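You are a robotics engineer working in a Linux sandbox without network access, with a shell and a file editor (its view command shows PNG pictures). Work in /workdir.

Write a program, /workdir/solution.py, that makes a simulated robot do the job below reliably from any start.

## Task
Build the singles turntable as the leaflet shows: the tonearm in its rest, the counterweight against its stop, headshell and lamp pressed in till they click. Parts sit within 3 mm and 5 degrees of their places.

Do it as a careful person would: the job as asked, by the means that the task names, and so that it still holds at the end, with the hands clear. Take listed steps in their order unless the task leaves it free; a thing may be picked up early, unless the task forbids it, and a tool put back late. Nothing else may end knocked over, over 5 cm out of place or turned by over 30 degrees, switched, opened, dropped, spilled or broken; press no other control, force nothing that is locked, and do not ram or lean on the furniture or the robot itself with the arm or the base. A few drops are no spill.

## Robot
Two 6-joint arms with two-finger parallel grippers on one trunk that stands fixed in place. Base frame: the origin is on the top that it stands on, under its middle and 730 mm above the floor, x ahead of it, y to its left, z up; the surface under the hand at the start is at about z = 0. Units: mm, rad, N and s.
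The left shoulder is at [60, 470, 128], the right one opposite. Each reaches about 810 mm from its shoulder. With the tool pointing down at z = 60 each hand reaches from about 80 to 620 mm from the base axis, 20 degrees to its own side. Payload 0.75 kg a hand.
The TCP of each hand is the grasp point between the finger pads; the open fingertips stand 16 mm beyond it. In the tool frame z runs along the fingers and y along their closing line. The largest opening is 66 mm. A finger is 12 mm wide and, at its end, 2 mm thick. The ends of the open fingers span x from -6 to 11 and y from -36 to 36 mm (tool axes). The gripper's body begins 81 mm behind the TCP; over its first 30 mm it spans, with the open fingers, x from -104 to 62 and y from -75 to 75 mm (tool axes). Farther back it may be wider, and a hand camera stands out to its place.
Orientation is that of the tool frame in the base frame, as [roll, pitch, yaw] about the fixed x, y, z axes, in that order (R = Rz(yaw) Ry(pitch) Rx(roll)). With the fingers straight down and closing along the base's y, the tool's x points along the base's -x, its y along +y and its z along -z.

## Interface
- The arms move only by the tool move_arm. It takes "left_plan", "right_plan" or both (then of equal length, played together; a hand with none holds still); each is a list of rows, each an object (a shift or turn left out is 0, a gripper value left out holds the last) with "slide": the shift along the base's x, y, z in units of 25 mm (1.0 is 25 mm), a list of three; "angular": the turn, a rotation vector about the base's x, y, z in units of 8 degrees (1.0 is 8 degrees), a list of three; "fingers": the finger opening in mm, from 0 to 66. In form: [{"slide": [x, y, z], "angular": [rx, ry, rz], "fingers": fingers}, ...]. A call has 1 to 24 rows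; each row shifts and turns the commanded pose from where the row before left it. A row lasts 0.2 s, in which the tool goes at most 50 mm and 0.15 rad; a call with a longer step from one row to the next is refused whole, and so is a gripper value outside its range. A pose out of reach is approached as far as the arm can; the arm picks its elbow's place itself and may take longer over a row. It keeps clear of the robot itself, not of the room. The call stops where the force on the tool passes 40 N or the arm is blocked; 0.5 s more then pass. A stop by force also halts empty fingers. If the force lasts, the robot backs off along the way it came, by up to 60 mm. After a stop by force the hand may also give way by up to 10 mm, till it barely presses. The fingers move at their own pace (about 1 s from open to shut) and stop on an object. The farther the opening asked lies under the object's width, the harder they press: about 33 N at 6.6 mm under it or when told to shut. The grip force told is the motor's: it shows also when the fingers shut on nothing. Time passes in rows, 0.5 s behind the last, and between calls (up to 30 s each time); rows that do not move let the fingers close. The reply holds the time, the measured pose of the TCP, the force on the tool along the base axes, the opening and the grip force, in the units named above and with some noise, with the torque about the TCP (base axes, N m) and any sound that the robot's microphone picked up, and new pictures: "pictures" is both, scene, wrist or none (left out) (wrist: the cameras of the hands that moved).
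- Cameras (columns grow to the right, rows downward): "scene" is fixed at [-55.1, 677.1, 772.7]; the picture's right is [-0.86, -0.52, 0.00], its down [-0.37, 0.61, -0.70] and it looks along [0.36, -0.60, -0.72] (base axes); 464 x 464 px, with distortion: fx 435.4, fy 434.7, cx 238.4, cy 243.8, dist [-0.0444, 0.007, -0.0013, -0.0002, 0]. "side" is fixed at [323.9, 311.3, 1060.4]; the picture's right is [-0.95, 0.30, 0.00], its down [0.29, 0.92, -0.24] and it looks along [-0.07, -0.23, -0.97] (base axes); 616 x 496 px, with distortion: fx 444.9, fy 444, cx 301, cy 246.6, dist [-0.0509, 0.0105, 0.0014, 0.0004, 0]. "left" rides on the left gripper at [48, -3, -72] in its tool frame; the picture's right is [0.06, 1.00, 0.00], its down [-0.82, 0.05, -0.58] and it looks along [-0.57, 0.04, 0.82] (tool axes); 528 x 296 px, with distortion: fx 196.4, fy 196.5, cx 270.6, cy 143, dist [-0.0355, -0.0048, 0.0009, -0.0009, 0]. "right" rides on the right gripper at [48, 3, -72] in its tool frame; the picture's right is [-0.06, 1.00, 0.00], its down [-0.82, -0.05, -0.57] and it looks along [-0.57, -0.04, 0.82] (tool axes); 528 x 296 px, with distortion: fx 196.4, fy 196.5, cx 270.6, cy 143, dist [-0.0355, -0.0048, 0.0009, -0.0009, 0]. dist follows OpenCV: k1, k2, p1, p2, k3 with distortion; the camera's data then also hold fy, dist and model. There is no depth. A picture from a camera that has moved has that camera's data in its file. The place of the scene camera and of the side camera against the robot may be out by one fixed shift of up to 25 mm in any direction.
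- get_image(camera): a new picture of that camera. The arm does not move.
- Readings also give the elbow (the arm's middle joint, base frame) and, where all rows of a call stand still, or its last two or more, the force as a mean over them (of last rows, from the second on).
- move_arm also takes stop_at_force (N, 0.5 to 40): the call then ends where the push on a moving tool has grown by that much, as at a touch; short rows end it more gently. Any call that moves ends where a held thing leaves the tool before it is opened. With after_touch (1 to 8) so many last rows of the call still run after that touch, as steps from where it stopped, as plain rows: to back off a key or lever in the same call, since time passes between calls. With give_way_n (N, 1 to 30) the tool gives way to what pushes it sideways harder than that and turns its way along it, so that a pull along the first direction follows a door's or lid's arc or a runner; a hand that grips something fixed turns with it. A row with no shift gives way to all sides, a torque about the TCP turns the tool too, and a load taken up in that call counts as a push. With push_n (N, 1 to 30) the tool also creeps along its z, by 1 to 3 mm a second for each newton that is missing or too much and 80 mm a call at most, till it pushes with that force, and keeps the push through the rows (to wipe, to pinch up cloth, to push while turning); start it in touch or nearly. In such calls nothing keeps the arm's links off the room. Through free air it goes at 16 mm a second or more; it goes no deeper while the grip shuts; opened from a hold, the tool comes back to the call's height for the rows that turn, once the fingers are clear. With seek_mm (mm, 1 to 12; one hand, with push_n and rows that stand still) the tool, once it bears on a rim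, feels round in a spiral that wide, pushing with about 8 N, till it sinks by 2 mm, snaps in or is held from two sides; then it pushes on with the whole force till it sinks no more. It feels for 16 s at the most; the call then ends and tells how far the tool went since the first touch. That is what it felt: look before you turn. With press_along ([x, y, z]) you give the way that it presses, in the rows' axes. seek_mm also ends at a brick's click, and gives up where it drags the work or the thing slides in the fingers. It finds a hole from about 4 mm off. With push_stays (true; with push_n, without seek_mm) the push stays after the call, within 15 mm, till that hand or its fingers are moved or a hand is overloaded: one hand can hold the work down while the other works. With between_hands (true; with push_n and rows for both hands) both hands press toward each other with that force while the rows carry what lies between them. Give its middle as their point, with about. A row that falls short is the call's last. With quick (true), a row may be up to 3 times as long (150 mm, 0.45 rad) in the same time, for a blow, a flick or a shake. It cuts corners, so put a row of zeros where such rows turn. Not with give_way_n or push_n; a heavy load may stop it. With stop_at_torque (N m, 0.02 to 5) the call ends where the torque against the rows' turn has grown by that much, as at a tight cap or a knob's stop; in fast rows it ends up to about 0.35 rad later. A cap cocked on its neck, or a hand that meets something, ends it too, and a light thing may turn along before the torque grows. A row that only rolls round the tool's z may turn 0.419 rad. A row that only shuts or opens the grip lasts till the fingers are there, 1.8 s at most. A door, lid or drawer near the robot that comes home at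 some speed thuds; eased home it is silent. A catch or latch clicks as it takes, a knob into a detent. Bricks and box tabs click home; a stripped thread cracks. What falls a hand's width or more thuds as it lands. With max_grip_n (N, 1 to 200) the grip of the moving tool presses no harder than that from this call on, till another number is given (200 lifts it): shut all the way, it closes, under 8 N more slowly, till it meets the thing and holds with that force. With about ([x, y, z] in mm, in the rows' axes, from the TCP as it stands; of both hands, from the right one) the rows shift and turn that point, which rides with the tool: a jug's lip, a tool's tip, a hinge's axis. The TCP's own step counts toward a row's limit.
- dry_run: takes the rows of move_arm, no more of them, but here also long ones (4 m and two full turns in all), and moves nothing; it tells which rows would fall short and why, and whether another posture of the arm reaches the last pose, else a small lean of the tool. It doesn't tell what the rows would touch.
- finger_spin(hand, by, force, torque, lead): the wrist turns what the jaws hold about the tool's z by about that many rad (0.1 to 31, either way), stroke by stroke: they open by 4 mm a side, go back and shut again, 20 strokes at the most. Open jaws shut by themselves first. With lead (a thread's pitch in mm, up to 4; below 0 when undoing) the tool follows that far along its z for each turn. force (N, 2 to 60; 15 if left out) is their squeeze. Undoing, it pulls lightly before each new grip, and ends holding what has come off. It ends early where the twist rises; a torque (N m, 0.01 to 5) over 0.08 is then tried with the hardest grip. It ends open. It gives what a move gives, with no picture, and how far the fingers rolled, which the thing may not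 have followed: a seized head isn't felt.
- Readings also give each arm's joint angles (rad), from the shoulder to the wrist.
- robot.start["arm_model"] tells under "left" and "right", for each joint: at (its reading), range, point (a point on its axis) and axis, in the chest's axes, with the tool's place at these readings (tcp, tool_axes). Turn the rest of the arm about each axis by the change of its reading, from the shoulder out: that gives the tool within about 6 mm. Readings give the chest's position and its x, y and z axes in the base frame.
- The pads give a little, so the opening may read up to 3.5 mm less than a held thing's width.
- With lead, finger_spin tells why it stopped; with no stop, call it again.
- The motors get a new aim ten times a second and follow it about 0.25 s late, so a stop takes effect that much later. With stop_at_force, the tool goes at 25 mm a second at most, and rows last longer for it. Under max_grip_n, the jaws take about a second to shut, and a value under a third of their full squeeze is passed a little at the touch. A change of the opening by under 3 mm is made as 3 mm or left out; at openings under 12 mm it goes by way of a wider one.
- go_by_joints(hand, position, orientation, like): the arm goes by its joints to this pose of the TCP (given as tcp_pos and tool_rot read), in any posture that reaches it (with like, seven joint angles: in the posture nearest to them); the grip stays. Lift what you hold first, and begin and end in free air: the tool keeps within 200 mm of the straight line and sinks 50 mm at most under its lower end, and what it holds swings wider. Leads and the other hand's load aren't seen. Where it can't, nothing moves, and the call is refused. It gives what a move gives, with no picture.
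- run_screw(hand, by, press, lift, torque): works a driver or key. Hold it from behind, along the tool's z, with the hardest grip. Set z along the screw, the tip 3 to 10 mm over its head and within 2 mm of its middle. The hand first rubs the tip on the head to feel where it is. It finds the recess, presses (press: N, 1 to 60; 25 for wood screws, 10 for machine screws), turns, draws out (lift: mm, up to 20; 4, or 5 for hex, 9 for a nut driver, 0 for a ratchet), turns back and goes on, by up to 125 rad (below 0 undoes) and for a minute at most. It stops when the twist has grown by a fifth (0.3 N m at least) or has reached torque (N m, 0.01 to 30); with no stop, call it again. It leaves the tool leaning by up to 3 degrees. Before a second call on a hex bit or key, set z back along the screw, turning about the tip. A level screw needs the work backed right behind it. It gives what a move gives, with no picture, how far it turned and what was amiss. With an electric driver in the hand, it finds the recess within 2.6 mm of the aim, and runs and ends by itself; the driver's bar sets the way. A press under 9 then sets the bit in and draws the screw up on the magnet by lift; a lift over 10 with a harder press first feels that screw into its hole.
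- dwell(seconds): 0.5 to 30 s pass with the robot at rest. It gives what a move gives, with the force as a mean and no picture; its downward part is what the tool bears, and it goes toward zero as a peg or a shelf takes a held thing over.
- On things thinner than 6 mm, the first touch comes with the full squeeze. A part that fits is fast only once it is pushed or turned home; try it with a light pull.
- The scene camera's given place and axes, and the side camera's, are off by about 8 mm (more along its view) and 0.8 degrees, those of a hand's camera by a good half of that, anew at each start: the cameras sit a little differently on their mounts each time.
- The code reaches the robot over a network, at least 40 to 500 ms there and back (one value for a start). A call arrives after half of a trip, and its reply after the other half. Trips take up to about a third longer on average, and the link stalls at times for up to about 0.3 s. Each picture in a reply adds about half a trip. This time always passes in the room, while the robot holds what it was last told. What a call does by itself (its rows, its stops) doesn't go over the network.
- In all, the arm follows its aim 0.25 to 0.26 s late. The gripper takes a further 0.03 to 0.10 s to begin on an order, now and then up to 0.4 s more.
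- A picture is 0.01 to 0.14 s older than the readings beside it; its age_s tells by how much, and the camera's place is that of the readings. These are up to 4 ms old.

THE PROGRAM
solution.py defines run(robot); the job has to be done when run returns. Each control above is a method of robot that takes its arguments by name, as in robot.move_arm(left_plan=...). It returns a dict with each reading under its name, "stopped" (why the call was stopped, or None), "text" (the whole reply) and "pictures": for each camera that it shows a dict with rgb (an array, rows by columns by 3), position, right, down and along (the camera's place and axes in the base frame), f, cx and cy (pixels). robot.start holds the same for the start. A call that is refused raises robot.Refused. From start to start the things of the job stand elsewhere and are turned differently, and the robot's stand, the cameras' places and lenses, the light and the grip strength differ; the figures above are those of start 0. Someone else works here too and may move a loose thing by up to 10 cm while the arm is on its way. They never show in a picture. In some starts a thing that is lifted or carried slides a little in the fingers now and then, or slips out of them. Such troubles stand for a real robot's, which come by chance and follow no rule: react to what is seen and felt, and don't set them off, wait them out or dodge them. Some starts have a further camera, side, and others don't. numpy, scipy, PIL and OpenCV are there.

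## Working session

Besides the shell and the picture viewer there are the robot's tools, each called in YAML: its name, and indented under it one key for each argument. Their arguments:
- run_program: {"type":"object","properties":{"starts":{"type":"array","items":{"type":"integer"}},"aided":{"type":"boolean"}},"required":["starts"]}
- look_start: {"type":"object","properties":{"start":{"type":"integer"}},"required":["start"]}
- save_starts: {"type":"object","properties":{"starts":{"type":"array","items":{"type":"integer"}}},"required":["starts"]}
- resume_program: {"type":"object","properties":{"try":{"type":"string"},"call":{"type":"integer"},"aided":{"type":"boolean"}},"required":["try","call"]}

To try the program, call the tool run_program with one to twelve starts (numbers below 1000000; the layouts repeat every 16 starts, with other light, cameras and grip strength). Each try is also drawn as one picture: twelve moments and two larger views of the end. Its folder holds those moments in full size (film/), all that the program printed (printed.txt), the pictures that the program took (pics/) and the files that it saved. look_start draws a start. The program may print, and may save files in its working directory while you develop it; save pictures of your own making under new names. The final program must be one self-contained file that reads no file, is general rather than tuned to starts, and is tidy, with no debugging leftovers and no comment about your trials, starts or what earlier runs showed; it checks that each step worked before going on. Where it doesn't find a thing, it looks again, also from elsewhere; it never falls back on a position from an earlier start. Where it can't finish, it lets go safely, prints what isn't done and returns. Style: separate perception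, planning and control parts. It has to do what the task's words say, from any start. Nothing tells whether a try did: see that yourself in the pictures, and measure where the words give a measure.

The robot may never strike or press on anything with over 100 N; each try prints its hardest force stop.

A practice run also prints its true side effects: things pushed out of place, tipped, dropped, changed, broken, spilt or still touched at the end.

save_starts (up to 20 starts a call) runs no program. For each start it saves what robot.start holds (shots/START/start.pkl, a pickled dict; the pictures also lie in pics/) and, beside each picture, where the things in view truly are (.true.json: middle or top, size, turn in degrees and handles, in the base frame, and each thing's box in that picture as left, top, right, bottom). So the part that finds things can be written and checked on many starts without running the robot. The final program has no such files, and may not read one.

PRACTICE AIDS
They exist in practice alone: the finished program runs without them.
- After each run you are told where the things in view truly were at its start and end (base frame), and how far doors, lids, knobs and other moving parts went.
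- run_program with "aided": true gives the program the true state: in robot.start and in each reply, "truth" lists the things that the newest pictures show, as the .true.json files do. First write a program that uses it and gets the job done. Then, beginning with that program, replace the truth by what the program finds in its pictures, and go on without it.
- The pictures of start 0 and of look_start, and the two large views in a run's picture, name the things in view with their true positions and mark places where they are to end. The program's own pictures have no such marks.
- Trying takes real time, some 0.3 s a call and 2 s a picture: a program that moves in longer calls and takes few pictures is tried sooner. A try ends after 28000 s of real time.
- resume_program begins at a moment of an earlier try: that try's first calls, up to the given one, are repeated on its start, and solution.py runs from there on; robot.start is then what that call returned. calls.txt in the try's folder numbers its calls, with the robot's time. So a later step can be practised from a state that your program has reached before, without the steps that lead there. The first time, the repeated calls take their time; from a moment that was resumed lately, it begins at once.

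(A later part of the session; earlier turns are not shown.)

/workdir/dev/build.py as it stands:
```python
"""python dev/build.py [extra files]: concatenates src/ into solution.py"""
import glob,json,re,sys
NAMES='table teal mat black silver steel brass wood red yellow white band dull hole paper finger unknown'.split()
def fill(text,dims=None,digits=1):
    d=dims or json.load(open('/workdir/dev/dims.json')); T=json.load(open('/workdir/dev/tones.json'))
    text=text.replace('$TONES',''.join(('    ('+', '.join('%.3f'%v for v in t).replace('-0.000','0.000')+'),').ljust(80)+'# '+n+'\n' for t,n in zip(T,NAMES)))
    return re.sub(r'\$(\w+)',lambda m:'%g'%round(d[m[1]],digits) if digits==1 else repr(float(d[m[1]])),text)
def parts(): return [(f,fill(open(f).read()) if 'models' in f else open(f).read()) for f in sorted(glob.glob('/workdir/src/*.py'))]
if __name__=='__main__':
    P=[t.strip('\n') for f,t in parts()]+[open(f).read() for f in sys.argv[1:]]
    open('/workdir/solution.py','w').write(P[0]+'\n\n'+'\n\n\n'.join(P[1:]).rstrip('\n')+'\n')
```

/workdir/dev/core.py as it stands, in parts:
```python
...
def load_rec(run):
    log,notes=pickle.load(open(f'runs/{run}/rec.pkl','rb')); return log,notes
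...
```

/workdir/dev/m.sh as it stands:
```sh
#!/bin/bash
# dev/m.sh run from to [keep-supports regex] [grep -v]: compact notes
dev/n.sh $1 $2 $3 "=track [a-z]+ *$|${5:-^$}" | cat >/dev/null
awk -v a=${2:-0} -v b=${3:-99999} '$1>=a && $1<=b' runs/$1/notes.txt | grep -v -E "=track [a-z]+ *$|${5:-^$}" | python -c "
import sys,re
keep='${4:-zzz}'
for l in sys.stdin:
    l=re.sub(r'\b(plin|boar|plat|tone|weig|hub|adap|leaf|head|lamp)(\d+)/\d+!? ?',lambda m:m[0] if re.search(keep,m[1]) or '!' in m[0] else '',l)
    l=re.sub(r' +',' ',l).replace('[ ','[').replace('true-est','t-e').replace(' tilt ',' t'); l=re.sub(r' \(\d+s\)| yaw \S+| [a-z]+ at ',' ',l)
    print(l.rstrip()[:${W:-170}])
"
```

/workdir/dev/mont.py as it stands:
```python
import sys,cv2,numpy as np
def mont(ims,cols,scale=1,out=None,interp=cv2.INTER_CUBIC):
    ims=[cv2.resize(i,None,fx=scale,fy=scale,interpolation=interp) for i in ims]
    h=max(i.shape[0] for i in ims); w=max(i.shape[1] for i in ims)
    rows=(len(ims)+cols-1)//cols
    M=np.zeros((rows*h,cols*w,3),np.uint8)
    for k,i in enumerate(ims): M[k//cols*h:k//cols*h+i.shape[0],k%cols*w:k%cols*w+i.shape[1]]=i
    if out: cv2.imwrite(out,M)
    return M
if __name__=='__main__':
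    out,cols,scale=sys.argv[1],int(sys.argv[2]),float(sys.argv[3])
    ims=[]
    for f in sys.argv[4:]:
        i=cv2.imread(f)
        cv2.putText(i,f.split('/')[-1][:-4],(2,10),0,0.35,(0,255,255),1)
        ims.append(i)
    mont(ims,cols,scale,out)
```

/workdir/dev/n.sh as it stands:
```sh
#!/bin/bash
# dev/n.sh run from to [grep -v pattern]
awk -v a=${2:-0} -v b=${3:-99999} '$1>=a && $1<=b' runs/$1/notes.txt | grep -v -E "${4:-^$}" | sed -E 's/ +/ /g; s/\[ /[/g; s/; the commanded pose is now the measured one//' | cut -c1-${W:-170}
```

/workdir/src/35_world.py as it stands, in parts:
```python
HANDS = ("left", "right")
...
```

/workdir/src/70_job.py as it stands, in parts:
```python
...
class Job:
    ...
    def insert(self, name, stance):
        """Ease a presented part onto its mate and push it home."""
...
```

View /workdir/pics/m.png

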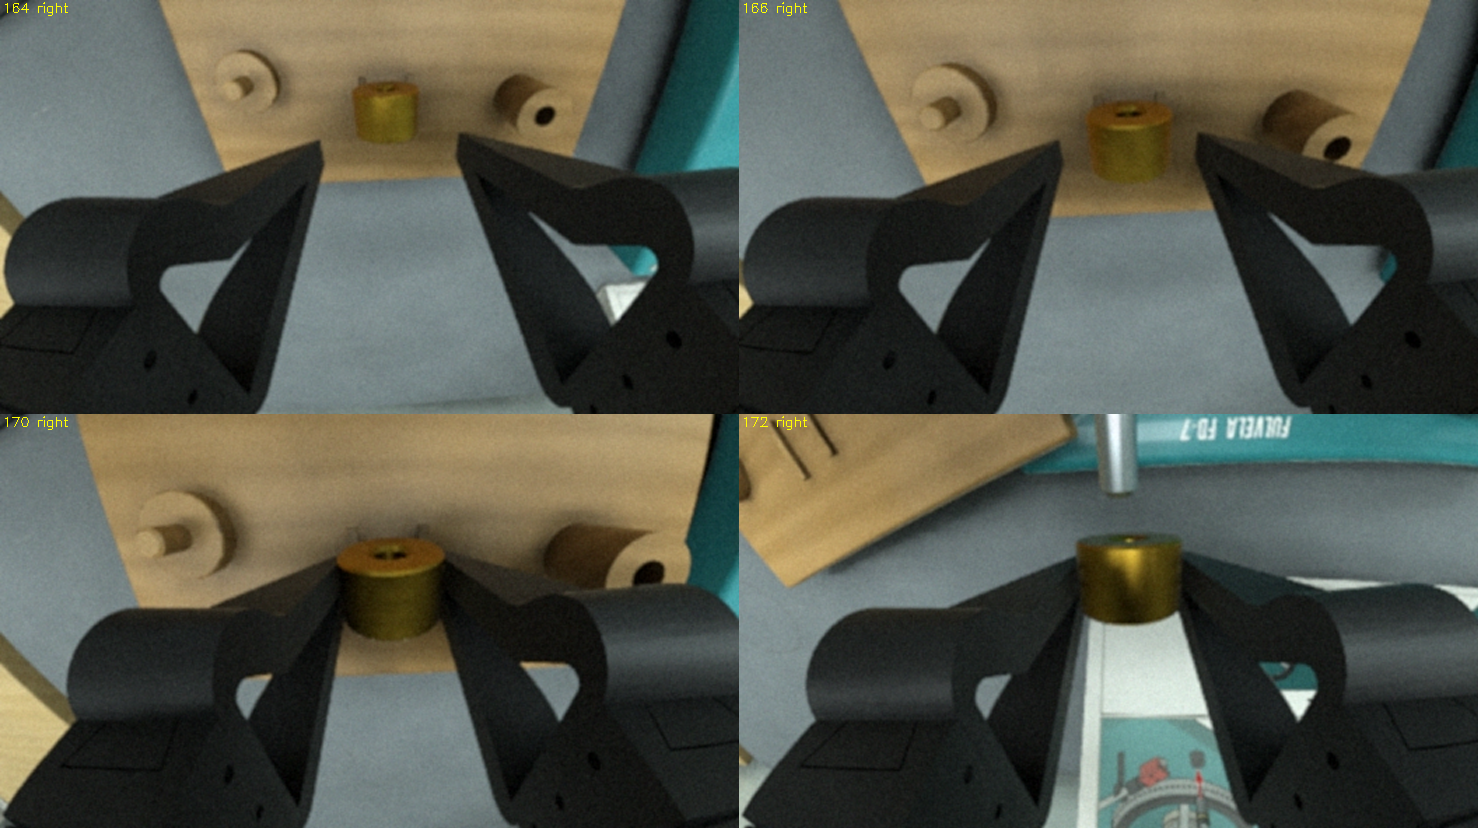

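```bash
cd /workdir; export OMP_NUM_THREADS=1 OPENBLAS_NUM_THREADS=1; python - <<'E'
import json; d=json.load(open('dev/dims.json')); print({k:d[k] for k in d if k[0] in 'kbc' or k.startswith('hs') or k.startswith('hb') or k.startswith('t') or k.startswith('f')})
E
grep -h "=choose_grip weight\|=grasp weight" runs/02[348]_*/notes.txt | cut -c1-100 | paste - - | head -50; W=220 dev/m.sh 028_start133 0 700 'zzz' | grep -n -A26 "fit headshell" | sed -n 1,75p
```

```text
{'bx': 5.297442565892992, 'by': 40.43372022146584, 'bearr': 11.600333476917285, 'bearh': 4.3764497074120925, 'bearo': 4.052965279287485, 'flr': 20.43825885495827, 'flh': 6.306651562993941, 'bh': 16, 'bX': 120, 'bY': 110, 'tx': 55.19669620392073, 'ty': -76.55451738609699, 'tr': 13.543764607422863, 'th': 25.388978543707907, 'fx': -43, 'kx': -78.06925638114602, 'ky': -5.051374988170461, 'kX': 18.794517730746566, 'kY': 11.71556710120415, 'kh': 23.5067880741934, 'tz': 29.43208291792674, 'tubr': 4.195374836617082, 'fr0': -125.48263510249775, 'fr1': -108.8567460712186, 'frr': 7.740968408838975, 'cwr': 15.752939410497268, 'cwh': 10.30636560355507, 'cwo': 4.994479938346115, 'hs0': -48.36863074123748, 'hs1': -10.69843320475427, 'hsw': 9.35269554062927, 'hsz0': 1.509739084175692, 'hsz1': 4.327383051177332, 'hb0': -44.29747049022539, 'hb1': -12.732487500310631, 'hbw': 8.1395623240052, 'hbz': -14.60633168922059, 'cl0': -11.885085992100857, 'cl1': -4.747429599148017, 'clr': 6.564060851693276}
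 159   =choose_grip weight <right w31.5 d4 lean0 op50 c0.0>  	 167   =grasp weight [2.4 0.  2.8] gap 29.8 
 162   =choose_grip weight <right w31.5 d4 lean10 op50 c0.3>  	 170   =grasp weight [1.6 0.  2.7] gap 30.0 
 157   =choose_grip weight <right w31.5 d4 lean0 op50 c0.0>  	 164   =grasp weight [1.8 0.  2.5] gap 29.7 
 147   =choose_grip weight <right w31.5 d4 lean0 op50 c0.0>  	 155   =grasp weight [2.2 0.  2.5] gap 29.7 
 148   =choose_grip weight <right w31.5 d4 lean0 op50 c0.0>  	 156   =grasp weight [1.  0.  2.7] gap 29.4 
 148   =choose_grip weight <right w31.5 d4 lean0 op50 c0.0>  	 155   =grasp weight [1.6 0.  2.8] gap 29.6 
 158   =choose_grip weight <right w31.5 d4 lean0 op50 c0.0>  	 165   =grasp weight [2.1 0.  3.3] gap 30.1 
 177   =choose_grip weight <right w31.5 d4 lean10 op50 c0.3>  	 184   =grasp weight [3.  0.  2.1] gap 29.8 
 154   =choose_grip weight <right w31.5 d4 lean0 op50 c0.0>  	 162   =grasp weight [2.2 0.  2.9] gap 29.8 
 153   =choose_grip weight <right w31.5 d4 lean0 op50 c0.1>  	 160   =grasp weight [1.6 0.  2.7] gap 29.8 
 194   =choose_grip weight <right w31.5 d4 lean0 op50 c0.0>  	 202   =grasp weight [2.3 0.  2.7] gap 29.6 
 152   =choose_grip weight <right w31.5 d4 lean10 op50 c0.2>  	 159   =grasp weight [2.2 0.  2.2] gap 29.8 
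 212   =choose_grip weight <right w31.5 d4 lean10 op50 c0.2>  	 220   =grasp weight [1.8 0.  1.3] gap 29.5 
 169   =choose_grip weight <right w31.5 d4 lean0 op50 c0.1>  	 176   =grasp weight [2.2 0.  2.4] gap 29.6 
 187   =choose_grip weight <right w31.5 d4 lean0 op50 c0.0>  	 195   =grasp weight [2.1 0.  1.7] gap 29.4 
 141   =choose_grip weight <right w31.5 d4 lean10 op50 c0.3>  	 149   =grasp weight [1.6 0.  2.1] gap 29.8 
 156   =choose_grip weight <right w31.5 d4 lean10 op50 c0.2>  	 163   =grasp weight [2.1 0.  2.7] gap 30.2 
 156   =choose_grip weight <right w31.5 d4 lean0 op50 c0.1>  	 163   =grasp weight [2.2 0.  3.6] gap 30.0 
 177   =choose_grip weight <right w31.5 d4 lean0 op50 c0.0>  	 186   =grasp weight [1.5 0.  2.1] gap 29.6 
 158   =choose_grip weight <right w31.5 d4 lean0 op50 c0.0>  	 165   =grasp weight [1.6 0.  2.5] gap 29.9 
 150   =choose_grip weight <right w31.5 d4 lean10 op50 c0.3>  	 157   =grasp weight [1.8 0.  1.2] gap 29.5 
 157   =choose_grip weight <right w31.5 d4 lean0 op50 c0.0>  	 164   =grasp weight [1.1 0.  2.6] gap 29.5 
 171   =choose_grip weight <right w31.5 d4 lean10 op50 c0.3>  	 178   =grasp weight [2.3 0.  3. ] gap 30.1 
 154   =choose_grip weight <right w31.5 d4 lean10 op50 c0.3>  	 161   =grasp weight [2.  0.  2.1] gap 29.4 
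 166   =choose_grip weight <right w31.5 d4 lean0 op50 c0.1>  	 173   =grasp weight [1.1 0.  2.6] gap 29.4 
 184   =choose_grip weight <right w31.5 d4 lean10 op50 c0.2>  	 192   =grasp weight [2.5 0.  1.5] gap 29.4 
 239   =choose_grip weight <right w31.5 d4 lean0 op50 c0.0>  	 265   =choose_grip weight <right w31.5 d4 lean10 op50 c0.7>  
 291   =choose_grip weight <right w31.5 d4 lean10 op50 c4.5>  	 304   =grasp weight [1.9 0.  9.6] gap 29.7 
 161   =choose_grip weight <right w31.5 d4 lean0 op50 c0.1>  	 168   =grasp weight [1.1 0.  2.4] gap 28.8 
 187   =choose_grip weight <right w31.5 d4 lean0 op50 c0.0>  	 194   =grasp weight [2.9 0.  2.3] gap 29.3 
 155   =choose_grip weight <right w31.5 d4 lean0 op50 c0.1>  	 163   =grasp weight [2.3 0.  3. ] gap 29.4 
 144   =choose_grip weight <right w31.5 d4 lean0 op50 c0.1>  	 153   =grasp weight [1.4 0.  2.7] gap 29.5 
 150   =choose_grip weight <right w31.5 d4 lean0 op50 c0.0>  	 157   =grasp weight [1.9 0.  2.8] gap 29.6 
 150   =choose_grip weight <right w31.5 d4 lean0 op50 c0.0>  	 159   =grasp weight [1.3 0.  3.2] gap 29.5 
 190   =choose_grip weight <right w31.5 d4 lean10 op50 c0.3>  	 198   =grasp weight [2.3 0.  2.8] gap 29.4 
 184   =choose_grip weight <right w31.5 d4 lean0 op50 c0.0>  	 192   =grasp weight [1.5 0.  2.9] gap 29.8 
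343: 328 fit headshell
344- 328 locate headshell
345- 329 >> stops so far: 1, the 40 N
346- 330 =look right
347- 331 >> stops so far: 1, the 40 N
348- 332 =look right
349- 332 =sight headshell [m301 s0.78/147 o2.8] [m300 s0.78/147 o2.8] [m233 s0.51/159 o2.3]
350- 332 =locate headshell [322.2 -257.9 35.7] t0.9 t-e [5.8 -2.1 -0.7] t90
351- 332 =sits headshell False aside 263.4 short -75.8 t1.7 [322.2 -257.9 35.7] t0.9 t-e [5.8 -2.1 -0.7] t90
352- 332 take headshell
353- 332 =choose_grip headshell <right w18 d8 lean0 op36 c0.0>
354- 332 grasp headshell
355- 333 >> stops so far: 1, the 40 N
356- 334 >> stops so far: 1, the 40 N
357- 335 =look right
358- 336 >> stops so far: 1, the 40 N
359- 337 =look right
360- 338 >> stops so far: 1, the 40 N
361- 339 >> stops so far: 1, the 40 N
362- 340 >> stops so far: 1, the 40 N
363- 340 =home_in right 0.97 6s
364- 341 >> stops so far: 1, the 40 N
365- 342 >> stops so far: 1, the 40 N
366- 343 >> stops so far: 1, the 40 N
367- 343 UNABLE grasp headshell : the fingers have not got hold of the headshell
368- 343 review tonearm
369- 344 >> stops so far: 1, the 40 N
--
374: 346 fit headshell
375- 346 locate plinth
376- 347 >> stops so far: 1, the 40 N
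377- 348 =look right
378- 349 >> stops so far: 1, the 40 N
379- 350 >> stops so far: 1, the 40 N
380- 351 =look right
381- 351 =sight plinth [m1516 s0.81/200 o1.3] [m1515 s0.81/200 o1.3] [m1515 s0.80/201 o1.3]
382- 351 =locate plinth [320.7 103.3 53.4] t0.0 t-e [4.3 -3.3 0.6] t0
383- 351 locate headshell
384- 352 >> stops so far: 1, the 40 N
385- 353 >> stops so far: 1, the 40 N
386- 354 =look right
387- 355 >> stops so far: 1, the 40 N
388- 356 =look right
389- 356 =sight headshell [m254 s0.77/166 o2.5] [m248 s0.77/152 o2.5] [m248 s0.70/179 o2.5]
390- 356 =locate headshell [321.9 -257.3 35.1] t0.7 t-e [6.1 -1.7 -0.1] t90
391- 356 =sits headshell False aside 262.7 short -77.4 t1.4 [321.9 -257.3 35.1] t0.7 t-e [6.1 -1.7 -0.1] t90
392- 356 take headshell
393- 356 =choose_grip headshell <right w18 d8 lean0 op36 c0.4>
394- 356 grasp headshell
395- 357 >> stops so far: 1, the 40 N
396- 358 >> stops so far: 1, the 40 N
397- 359 =look right
398- 360 >> stops so far: 1, the 40 N
399- 361 =look right
400- 362 >> stops so far: 1, the 40 N
--
416: 372 fit headshell
417- 372 locate plinth
418- 373 >> stops so far: 1, the 40 N
419- 374 =look left
420- 375 >> stops so far: 1, the 40 N
421- 376 =look left
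422- 376 =sight plinth [m958 s0.81/158 o0.9] [m957 s0.81/158 o0.9] [m957 s0.81/157 o0.9]
423- 376 =locate plinth [320.8 103.5 53.4] t0.0 t-e [4.2 -3.5 0.6] t0
424- 376 locate headshell
425- 377 >> stops so far: 1, the 40 N
426- 378 >> stops so far: 1, the 40 N
427- 379 >> stops so far: 1, the 40 N
428- 380 >> stops so far: 1, the 40 N
429- 381 =look right
430- 382 >> stops so far: 1, the 40 N
431- 383 =look right
432- 383 =sight headshell [m305 s0.78/137 o2.8] [m304 s0.77/137 o2.8] [m249 s0.55/178 o2.6]
433- 383 =locate headshell [322.1 -257.6 35.9] t0.6 t-e [5.9 -2.4 -0.9] t90
434- 383 =sits headshell False aside 263.1 short -77.4 t1.5 [322.1 -257.6 35.9] t0.6 t-e [5.9 -2.4 -0.9] t90
```

```bash
cd /workdir; export OMP_NUM_THREADS=1 OPENBLAS_NUM_THREADS=1; W=200 dev/m.sh 028_start133 60 330 'zzz' 'stops so far|=look (left|right) *$' | cut -c1-200 | sed -n 20,140p; python - <<'E'
import sys; sys.path.insert(0,'/workdir/dev')
from core import *
for run in ('028_start133','028_start140'):
  log,_=load_rec(run)
  for c,(n,k,r) in enumerate(log):
    if n=='move_arm' and isinstance(r,dict):
        for h in HANDS:
            p=k.get(h+'_plan')
            if p and p[0].get('fingers')==0: print(run,c,h,r[h+'_tcp_pos'],r[h+'_finger_gap'],r[h+'_grasp_force'],r.get('heard'))
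E
```

```text
 79 insert platter
 81 =press left 4N aside 0.9 short -0.2 t0.5 gap 39.6 11s
 82 =look left | held [0.7 0.2 31.8] ax [-0.9 -0.6 -57.3] gap 39.6 | [328.5 144.6 65.9] t0.8 t-e [2.5 -4.6 0.1] t1
 83 =push left 7N off [-0.4 1.2 0. ] [-0.1 0.1 0.2] F[-2.1, 3.8, -1.2] aside 1.2 short -1.1 t0.7
 84 =insert platter aside 1.2 short -1.0 t0.7
 84 release platter
 87 =look left
 87 =release platter aside 0.4 short -1.0 t0.3
 87 =sits platter True aside 0.4 short -1.0 t0.3 [327.3 145.3 66.2] t0.4 t-e [1.7 -4.3 -0.2] t0
 87 fit adapter
 87 locate adapter
 90 =look right
 92 =look right
 92 =sight adapter [m279 s0.79/140 o2.5] [m257 s0.71/133 o2.4] [m257 s0.72/132 o2.4] 9s
 92 =locate adapter [279.5 -328.9 17.1] t44.0 t-e [2.5 -2.1 0.9] t43
 92 =sits adapter False aside 478.0 short -74.1 t44.3 [279.5 -328.9 17.1] t44.0 t-e [2.5 -2.1 0.9] t43
 92 take adapter
 92 =choose_grip adapter <right w37 d13 lean4 op55 c0.7> 66s
 92 grasp adapter
 96 =look right
 98 =look right
 100 =home_in right 0.61 5s
 101 =grasp adapter [7.5 0. 17.5] gap 35.1
 103 =track adapter [10.8 2. 15.7]
 103 =look right | held [10.1 2.5 16.9] ax [-56.8 1.7 7.4] gap 35.1 | [280.1 -331.9 55.8] t99.3 t-e [1.9 -2.1 6.2] t41  7s
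 103 =take adapter [280.1 -331.9 55.8] t99.3 t-e [1.9 -2.1 6.2] t41
 103 hand_over adapter
 106 =look right | held [9.9 2.5 17.1] ax [-56.8 1.8 7. ] gap 35.1 | [341. 5. 206.8] t48.5 t-e [2. -9. 2.2] t11
 106 grasp adapter
 109 =track adapter [-2.4 2. 10.9] 7s
 109 =look left 9s
 109 UNABLE grasp adapter : the adapter is no longer where it was
 109 =withdraw adapter aside 143.1 short 107.3 t169.3
 109 fit adapter
 109 locate plinth
 112 =look left
 114 =look left
 114 =sight plinth [m1184 s0.80/212 o1.1] [m1183 s0.80/212 o1.1] [m1183 s0.80/212 o1.1] 7s
 114 =locate plinth [322.4 104.3 53.4] t0.0 t-e [2.6 -4.3 0.6] t0
 114 hand_over adapter
 119 =look right | held [1.7 1.5 1.9] ax [36.1 -2.3 44.5] gap 35.1 | [344.7 8.6 202.7] t73.6 t-e [1.3 -2.6 -6.7] t105
 119 grasp adapter
 121 =look left
 123 =look left
 124 =home_in left 0.85
 125 =grasp adapter [3.1 0. 18.2] gap 36.0
 128 =look left | held [2.5 -0. 18.8] ax [2.5 -0.2 -57.2] gap 36.0 | [346.1 14.6 199.4] t70.5 t-e [1.9 -7.6 -2.4] t105
 128 =hand_over adapter [346.1 14.6 199.4] t70.5 t-e [1.9 -7.6 -2.4] t105
 128 =make_ready adapter <left w37 d13 lean3 op55 c0.4> 137s
 128 present adapter
 132 =look left | held [2.2 0.1 18.6] ax [8.2 -0.2 -56.7] gap 36.0 | [327.6 146.2 125.7] t5.5 t-e [2.4 -5.2 -4.7] t173
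 132 look_across adapter
 135 =track adapter [2.4 0.1 8.2]
 135 =look right
 137 =look_across adapter [327.3 146.5 118.1] t175.4 t-e [1.7 -5.5 -0.1] t173
 137 UNABLE present adapter : the adapter or its seat has shifted
 138 =withdraw adapter aside 2.0 short 35.5 t175.3
 138 fit adapter
 138 locate plinth
 142 =look right
 144 =look right
 144 =sight plinth [m1337 s0.81/201 o1.4] [m1337 s0.81/201 o1.4] [m742 s0.41/231 o0.8]
 144 =locate plinth [322.1 104.7 53.3] t0.0 t-e [2.9 -4.7 0.7] t0
 144 hand_over adapter
 149 =look left | held [2.1 0.1 7.9] ax [3.4 0.9 57.2] gap 36.0 | [340.1 -7.7 199.5] t88.7 t-e [1.9 -4.3 -1.5] t89
 149 grasp adapter
 152 =look right
 154 =look right
 155 =home_in right 1.45
 156 =grasp adapter [3.4 0. 7.5] gap 32.8
 159 =track adapter [3.2 2.1 7.7]
 159 =look right | held [3.2 2.5 7.8] ax [-1.1 0.4 -57.3] gap 32.8 | [342.6 -8.2 200.3] t89.0 t-e [2.4 -4.8 -1.3] t89
 159 =hand_over adapter [342.6 -8.2 200.3] t89.0 t-e [2.4 -4.8 -1.3] t89
 159 put_down adapter
 165 =press right 4N aside 244.3 short -61.6 t1.9 gap 32.8 7s
 167 =put_down adapter [129. 2.6 25.5] t1.9 t-e [2. -5.6 -17.5] t0
 167 locate adapter
 169 =look right
 172 =sight adapter [m259 s0.76/127 o2.6] [m259 s0.76/128 o2.6] [m259 s0.76/127 o2.6] 9s
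 172 =locate adapter [127.7 2.7 8.1] t0.7 t-e [3.3 -5.7 -0.1] t0
 172 take adapter
 172 =choose_grip adapter <left w37 d13 lean0 op55 c0.6> 48s
 172 grasp adapter
 178 =look left
 180 =look left
 181 =home_in left 1.17
 182 =grasp adapter [3. 0. 17.4] gap 35.8
 184 =look left | held [2.9 0. 16.5] ax [-1.2 -0.1 -57.3] gap 35.8 | [127.4 0.4 54.2] t1.3 t-e [3.6 -4.4 -2.2] t1
 184 =take adapter [127.4 0.4 54.2] t1.3 t-e [3.6 -4.4 -2.2] t1
 184 =make_ready adapter <left w37 d13 lean1 op55 c2.9> 276s
 184 present adapter
 186 =look left | held [2.8 0.1 16.4] ax [-0.3 -0.2 -57.3] gap 35.8 | [326.9 145.2 124.7] t0.7 t-e [3.1 -5.2 -0.7] t1
 186 look_across adapter
 189 =look right
 191 =look_across adapter [327. 145.7 126.6] t2.4 t-e [3. -4.7 -1.6] t1
 193 =look left | held [2.9 0.1 16.3] ax [-0.9 -0.5 -57.3] gap 35.8 | [326.2 145. 115.6] t2.4 t-e [2.8 -5. -1.6] t3  6s
 194 =home_in left 0.57
 194 =present adapter aside 0.6 short 22.9 t0.2
 194 insert adapter
 196 =press left 4N aside 0.9 short 0.1 t0.2 gap 35.8 6s
 197 =look left | held [3.1 0.2 16.3] ax [-1.1 -0.7 -57.3] gap 35.8 | [326.1 145.1 86.8] t0.3 t-e [2.9 -5.1 -0.8] t1
 198 =push left 7N off [-0.1 -0.6 -0.1] [-0.1 -0. -0.1] F[2.4, -2.2, 2.9] aside 0.1 short 0.1 t0.1
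 199 =insert adapter aside 0.1 short 0.1 t0.1
 199 release adapter
 202 =look left
 202 =release adapter aside 0.2 short -0.1 t0.1
 202 =sits adapter True aside 0.2 short -0.1 t0.1 [326.1 145.2 86.7] t0.2 t-e [2.9 -5.2 -0.7] t0
 202 fit tonearm
 202 locate tonearm
 205 =look right
 207 =look right
 207 =sight tonearm [m182 s0.69/251 o0.9] [m181 s0.68/251 o0.9] [m181 s0.68/251 o0.9] 12s
 207 =locate tonearm [423.6 -310.3 44.7] t0.6 t-e [3.4 -1.7 0.3] t90
 207 =sits tonearm False aside 326.9 short -47.0 t0.6 [423.6 -310.3 44.7] t0.6 t-e [3.4 -1.7 0.3] t90
 207 take tonearm
 207 =choose_grip tonearm <right w25.8 d4 lean10 op44 c0.2>
 207 grasp tonearm
 210 =look right
 212 =look right
 213 =home_in right 1.17
 214 =grasp tonearm [5.7 0. 24.9] gap 25.1
028_start133 37 right [165.7, -193.1, 27.1] 46.2 33.5 None
028_start133 70 left [291.9, 457.1, 29.8] 39.6 33.3 None
028_start133 101 right [277.5, -330.3, 21.5] 35.1 32.7 None
028_start133 125 left [353.2, 20.9, 201.6] 36.0 33.3 None
028_start133 156 right [327.7, 3.8, 180.4] 32.8 33.1 None
028_start133 182 left [129.7, -9.8, 19.7] 35.8 32.9 None
028_start133 214 right [471.7, -298.2, 45.1] 25.1 32.8 None
028_start133 251 right [473.5, -225.2, 32.9] 40.7 0.0 None
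028_start133 304 right [461.6, -231.0, 31.7] 29.7 32.8 None
028_start133 341 right [327.1, -252.4, 35.2] 23.7 33.4 None
028_start133 366 right [314.8, -256.5, 34.4] 23.7 33.1 None
028_start133 392 right [326.4, -250.2, 36.7] 23.7 33.4 None
028_start133 416 right [314.2, -254.6, 34.9] 23.7 32.7 None
028_start133 442 right [326.2, -258.9, 28.9] 23.7 32.8 None
028_start133 467 right [312.7, -262.4, 33.6] 24.4 33.1 None
028_start133 493 right [325.9, -246.4, 40.6] 23.7 32.6 None
028_start133 517 right [313.9, -262.0, 31.8] 23.7 33.4 None
028_start133 542 right [313.0, -251.4, 35.7] 23.7 32.6 None
028_start133 567 right [327.1, -260.2, 26.6] 23.7 32.9 None
028_start133 591 right [321.5, -243.7, 42.5] 23.7 32.8 None
028_start133 616 right [314.0, -263.6, 32.6] 23.7 33.2 None
028_start140 37 right [400.5, -350.4, 40.3] 48.1 31.8 None
028_start140 94 left [357.6, 376.1, 27.3] 39.5 31.2 None
028_start140 126 left [204.7, -109.5, 19.8] 36.1 31.9 None
028_start140 154 right [426.2, -257.5, 48.9] 25.2 31.1 None
028_start140 198 right [435.6, -185.7, 32.1] 29.4 30.5 None
028_start140 230 right [287.4, -198.6, 38.9] 23.7 31.0 None
028_start140 255 right [278.7, -200.0, 39.7] 15.9 30.7 None
028_start140 302 right [321.4, -122.9, 34.9] 13.5 31.3 None
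028_start140 314 left [359.9, 34.4, 233.4] 13.5 31.1 None
028_start140 345 left [227.2, 57.8, 149.9] 0.0 24.3 None
```

```bash
cd /workdir; export OMP_NUM_THREADS=1 OPENBLAS_NUM_THREADS=1; ls dev; cat src/35_world.py
```

```text
a1.py
a2.py
af.py
b1.py
b1a.pkl
b1b.pkl
b2.py
b3.py
ba.py
base.py
build.py
c1.py
cfg.json
core.py
ctl0.py
dimfit.py
dims.json
dims0.json
dims_new.json
e1.py
e2.py
e_grip.py
e_joint.py
e_joint2.py
e_k.py
e_lag.py
e_lag2.py
e_lag3.py
ed.py
f1.py
f2.py
f3.py
f4.py
fing.py
fric.py
gt
gt.py
hooks.py
j1.py
j2.py
j3.py
j4.py
j5.py
k1.py
k2.py
k3.py
kin0.py
ks.py
l1.py
l2.py
l3.py
l4.py
lint.py
m.sh
m1.pkl
mem.py
model0.py
mont.py
n.sh
ortho.py
p1.py
p2.py
p3.py
peck.py
pmodel.py
r1.py
r2.py
rec.py
s1.py
s2.py
s3.py
selfcheck.py
sol_021.py
sol_022.py
src_021
src_022
src_023
src_024
t1.py
t2.py
t3.py
t4.py
t5.py
t6.py
t7.py
tones.json
tones.py
trace.py
v1.py
v10.py
v11.py
v12.py
v13.py
v14.py
v15.py
v2.py
v3.py
v4.py
v5.py
v6.py
v7.py
v8.py
v9.py
HANDS = ("left", "right")
OTHER = {"left": "right", "right": "left"}
FINGER_NAMES = {hand: [f"{hand} finger {index}" for index in (0, 1)] for hand in HANDS}

# Rounds of a fit: each is a search width and the falling tolerances with which edges are matched, in pixels.
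NEAR = ((9, (4, 2.5, 1.8)), (5, (1.8, 1.3)), (4, (1, 0.8, 0.8)))
FAR = ((36, (20, 14, 10)), (20, (9, 6, 4))) + NEAR


def spread(shift, angle):
    """The independent ways in which a pose may be off, one a column, from their sizes in mm and degrees."""
    return np.diag(np.r_[np.broadcast_to(shift, 3), np.radians(np.broadcast_to(angle, 3))])


# How a thing may shift unseen: one that lies anyhow, and one that can only slide on the table.
TUMBLING = spread(4, 12)
SLIDING = spread((6, 6, 0.02), (0.01, 0.01, 3))


def slipping(held):
    """How a thing may shift in the fingers: it slides along the pads and turns about them."""
    lever = np.eye(6)
    lever[:3, 3:] = skew(PAD - held.t)
    return lever @ spread((4, 0.4, 4), (2.5, 10, 2.5))


@dataclass
class Posture:
    """What an arm's motors read."""
    angles: np.ndarray
    gap: float


@dataclass(eq=False)
class View:
    """A hand camera's picture with the postures that both arms had."""
    hand: str
    picture: Picture
    postures: dict


class World:
    """A joint estimate of where the things are and of how the arms and their cameras differ from the readings.

    Each entry of mean is a Pose or a vector and has its rows in one covariance. A thing's pose is kept in the
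    frame of its parent: the base (None), a hand or the thing that it sits on. Each view has an entry for the error
    of its own. A thing's slack is the spread of a shift that it may undergo unseen.
    """

    WANDER = spread(0.9, 0.25)

    def __init__(self, linkages, mounts):
        self.linkages = linkages
        self.mean, self.sizes, self.parent, self.slack, self.views = {}, {}, {}, {}, []
        self.covariance = np.zeros((0, 0))
        self.shunned = {hand: [] for hand in HANDS}     # the poses at which each hand has run into trouble
        for hand in HANDS:
            offsets, sags = np.radians([1.2, 1.2, 1.5, 3, 2, 2]), np.full(6, 0.008)
            self._add((hand, "joints"), np.zeros(12), np.diag(np.r_[offsets, sags]))
            self._add((hand, "tool"), Pose(), spread(2.0, 0.4))
            self._add((hand, "mount"), mounts[hand], spread(4.0, 0.4))

    # ---- bookkeeping

    def copy(self):
        other = copy.copy(self)
        for name in ("mean", "sizes", "parent", "slack", "views", "covariance"):
            setattr(other, name, getattr(self, name).copy())
        return other

    def adopt(self, other):
        vars(self).update(vars(other.copy()))

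    def _rows(self, key):
        start = sum(itertools.islice(self.sizes.values(), list(self.sizes).index(key)))
        return slice(start, start + self.sizes[key])

    def _add(self, key, value, doubts):
        self.mean[key], self.sizes[key] = value, len(doubts)
        self.covariance = block_diag(self.covariance, doubts @ doubts.T)

    def _drop(self, key):
        rows = self._rows(key)
        self.covariance = np.delete(np.delete(self.covariance, rows, 0), rows, 1)
        del self.mean[key], self.sizes[key]

    def doubt(self, key, doubts):
        self.covariance[self._rows(key), self._rows(key)] += doubts @ doubts.T

    def loosen(self, name, share=1.0):
        self.doubt(name, share * self.slack[name])

    def put(self, name, pose, slack, parent=None, share=1.0):
        """Set a thing anew, doubted by a share of its slack."""
        self.forget(name)
        self._add(name, pose, share * slack)
        self.parent[name], self.slack[name] = parent, slack

    def hold(self, name, hand, held):
        self.put(name, held, slipping(held), hand, 0.4)

    def forget(self, name):
        if name in self.parent:
            self._drop(name)
            del self.parent[name], self.slack[name]

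    def add_view(self, view):
        """Take in a view; its error is the more like that of the hand's last view the nearer the two are."""
        last, share = self._last_view(view.hand, view.postures[view.hand].angles)
        self._add(view, np.zeros(6), np.sqrt(1 - share ** 2) * self.WANDER)
        if last:
            old, new = self._rows(last), self._rows(view)
            self.mean[view] = share * self.mean[last]
            self.covariance[new] += share * self.covariance[old]
            self.covariance[:, new] += share * self.covariance[:, old]
        self.views.append(view)
        for name in self.parent:
            self.doubt(name, spread(0.04, 0.01))

    def drop_views(self):
        """Let go of all views but each hand's last."""
        last = {view.hand: view for view in self.views}.values()
        for view in self.views:
            if view not in last:
                self._drop(view)
        self.views = list(last)

    # ---- the arms

    def _last_view(self, hand, angles):
        for view in reversed(self.views):
            if view.hand == hand:
                then, now = map(self.linkages[hand].pose, (view.postures[hand].angles, angles))
                return view, 0.97 * np.exp(-now.apart(then, 250) / 200)
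        return None, 0.0

    def _joint_errors(self, hand, angles):
        """How the offsets and the sags of the joints enter their true angles."""
        return np.hstack([np.eye(6), np.diag(self.linkages[hand].jacobian(angles)[2] / 300)])

    def tool(self, hand, angles, view=None):
        """The tool's true pose at these readings."""
        last, share = (view, 1.0) if view else self._last_view(hand, angles)
        true = angles + self._joint_errors(hand, angles) @ self.mean[hand, "joints"]
        pose = self.linkages[hand].pose(true) @ self.mean[hand, "tool"]
        return pose.nudged(share * self.mean[last]) if last else pose

    def angles_for(self, hand, pose, like=None):
        """The readings at which the tool truly has this pose, or None out of reach."""
        linkage = self.linkages[hand]
        true = linkage.solve(pose @ self.mean[hand, "tool"].inv, like)
        if true is None:
            return None
        angles = true - self._joint_errors(hand, true) @ self.mean[hand, "joints"]
        for _ in range(2):
            slopes = linkage.jacobian(true) / [[200], [200], [200], [1], [1], [1]]
            miss = self.tool(hand, angles).step_to(pose) / [200, 200, 200, 1, 1, 1]
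            angles = angles + np.linalg.solve(slopes.T @ slopes + 1e-4 * np.eye(6), slopes.T @ miss)
        return angles

    def view_tool(self, view, hand=None):
        hand = hand or view.hand
        return self.tool(hand, view.postures[hand].angles, view if hand == view.hand else None)

    def camera(self, view):
        return self.view_tool(view) @ self.mean[view.hand, "mount"]

    # ---- the things

    def _parent_pose(self, name, view):
        parent = self.parent[name]
        return Pose() if parent is None else self.view_tool(view, parent) if parent in HANDS else self.pose(parent)

    def pose(self, name, view=None):
        """A thing's pose in the base frame; a held thing needs the view that tells its hand's posture."""
        return self._parent_pose(name, view) @ self.mean[name]

    def centre(self, name):
        return self.pose(name)(SHAPES[name].centre)

    def children(self, parent):
        return [name for name in self.parent if self.parent[name] == parent]

    def family(self, name):
        """A thing and all that rides on it."""
        return [name] + [rider for child in self.children(name) for rider in self.family(child)]

    def standing(self, without=()):
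        """The things that no hand holds, by name, as (shape, pose)."""
        return {name: (SHAPES[name], self.pose(name)) for name, parent in self.parent.items()
                if parent not in HANDS and name not in without}

    def scene(self, view, without=()):
        """All that a view may show, by name, as (solids, pose)."""
        things = {name: (SHAPES[name].solids, self.pose(name, view)) for name in self.parent if name not in without}
        things["mast"] = MAST.solids, Pose()
        for hand, posture in view.postures.items():
            tool = self.view_tool(view, hand)
            for index, (shape, pose) in enumerate(arm_parts(self.linkages[hand], posture.angles)):
                things[f"{hand} arm {index}"] = shape.solids, pose
            if hand != view.hand:
                things["other hand"] = GRIPPER.solids + ([] if self.children(hand) else SPAN.solids), tool
            if hand == view.hand or self.children(hand):
                for name, (shape, pose) in zip(FINGER_NAMES[hand], finger_parts(tool, posture.gap)):
                    things[name] = shape.solids, pose
        return things

    # ---- fitting to pictures

    def _linearise(self, view, names, search):
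        """The edges of the named things in a view, and how they move in it with each entry of the estimate."""
        scene, camera = self.scene(view), self.camera(view)
        order, things = list(scene), list(scene.values())
        measure_cast(view.picture, things, camera)
        edges = Edges(view.picture, things, camera, [order.index(name) for name in names if name in scene], search)
        if not len(edges.owner):
            return None
        slopes = edges.slopes(camera)

        def effect(origin, axes=np.eye(3)):
            return np.c_[slopes @ axes, np.cross(edges.world - origin, slopes) @ axes]

        jacobian = np.zeros((len(slopes), len(self.covariance)))
        jacobian[:, self._rows((view.hand, "mount"))] = -effect(camera.t, self.view_tool(view).R)
        edges.names = np.array(order, object)[edges.owner]
        for name in set(edges.names) & set(self.parent):
            own, link = edges.names == name, name
            while link in self.parent:
                jacobian[own, self._rows(link)] = effect(scene[link][1].t, self._parent_pose(link, view).R)[own]
                link = self.parent[link]
        for hand, posture in view.postures.items():
            carried = np.isin(edges.names, FINGER_NAMES[hand] + self.children(hand))[:, None] - 1.0 * (hand == view.hand)
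            tool = self.view_tool(view, hand)
            last, share = (view, 1.0) if hand == view.hand else self._last_view(hand, posture.angles)
            by_joints = self.linkages[hand].jacobian(posture.angles) @ self._joint_errors(hand, posture.angles)
            jacobian[:, self._rows((hand, "tool"))] = carried * effect(tool.t, tool.R)
            jacobian[:, self._rows((hand, "joints"))] = carried * effect(tool.t) @ by_joints
            if last:
                jacobian[:, self._rows(last)] = carried * effect(tool.t) * share
        _, solid, count = np.unique(edges.owner * 100 + edges.solid, return_inverse=True, return_counts=True)
        edges.weight = edges.trust / (1 + count[solid] / 40)
        return edges, jacobian

    def fit(self, views, names, rounds=NEAR):
        """Bring the estimate into line with the edges of the named things in the views, and tell each one's support."""
        prior = np.linalg.inv(self.covariance)
        total = np.zeros(len(prior))
        for search, blurs in rounds:
            seen = [pair for pair in (self._linearise(view, names, search) for view in views) if pair]
            step = np.zeros(len(prior))
            for blur in blurs:
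                information, pull = prior.copy(), -prior @ total
                for edges, jacobian in seen:
                    offset, sure = edges.assign(jacobian @ step, blur)
                    weighted = jacobian * (0.6 * sure * edges.weight / blur ** 2)[:, None]
                    information += weighted.T @ jacobian
                    pull += weighted.T @ offset
                step = np.linalg.solve(information, pull)
            total += step
            for key, value in self.mean.items():
                change = step[self._rows(key)]
                self.mean[key] = value.nudged(change) if isinstance(value, Pose) else value + change
        self.covariance = np.linalg.inv(information)
        self.covariance = (self.covariance + self.covariance.T) / 2
        found, count = dict.fromkeys(names, 0.0), dict.fromkeys(names, 0.0)
        for edges, jacobian in seen:
            sure = edges.assign(jacobian @ step, 0.9)[1]
            for name in names:
                own = edges.names == name
                found[name] += edges.trust[own] @ sure[own]
                count[name] += edges.trust[own].sum()
        return {name: Support(found[name] / max(count[name], 1e-6), count[name]) for name in names}


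@dataclass
class Support:
    """The share of a thing's edges that the pictures bear out, and how many were in view."""
    share: float
    count: float

    @property
    def matched(self):
        return self.share * self.count

    @property
    def weak(self):
        return self.count > 15 and self.share < 0.6

    @property
    def denies(self):
        return self.count > 15 and self.share < 0.3
```

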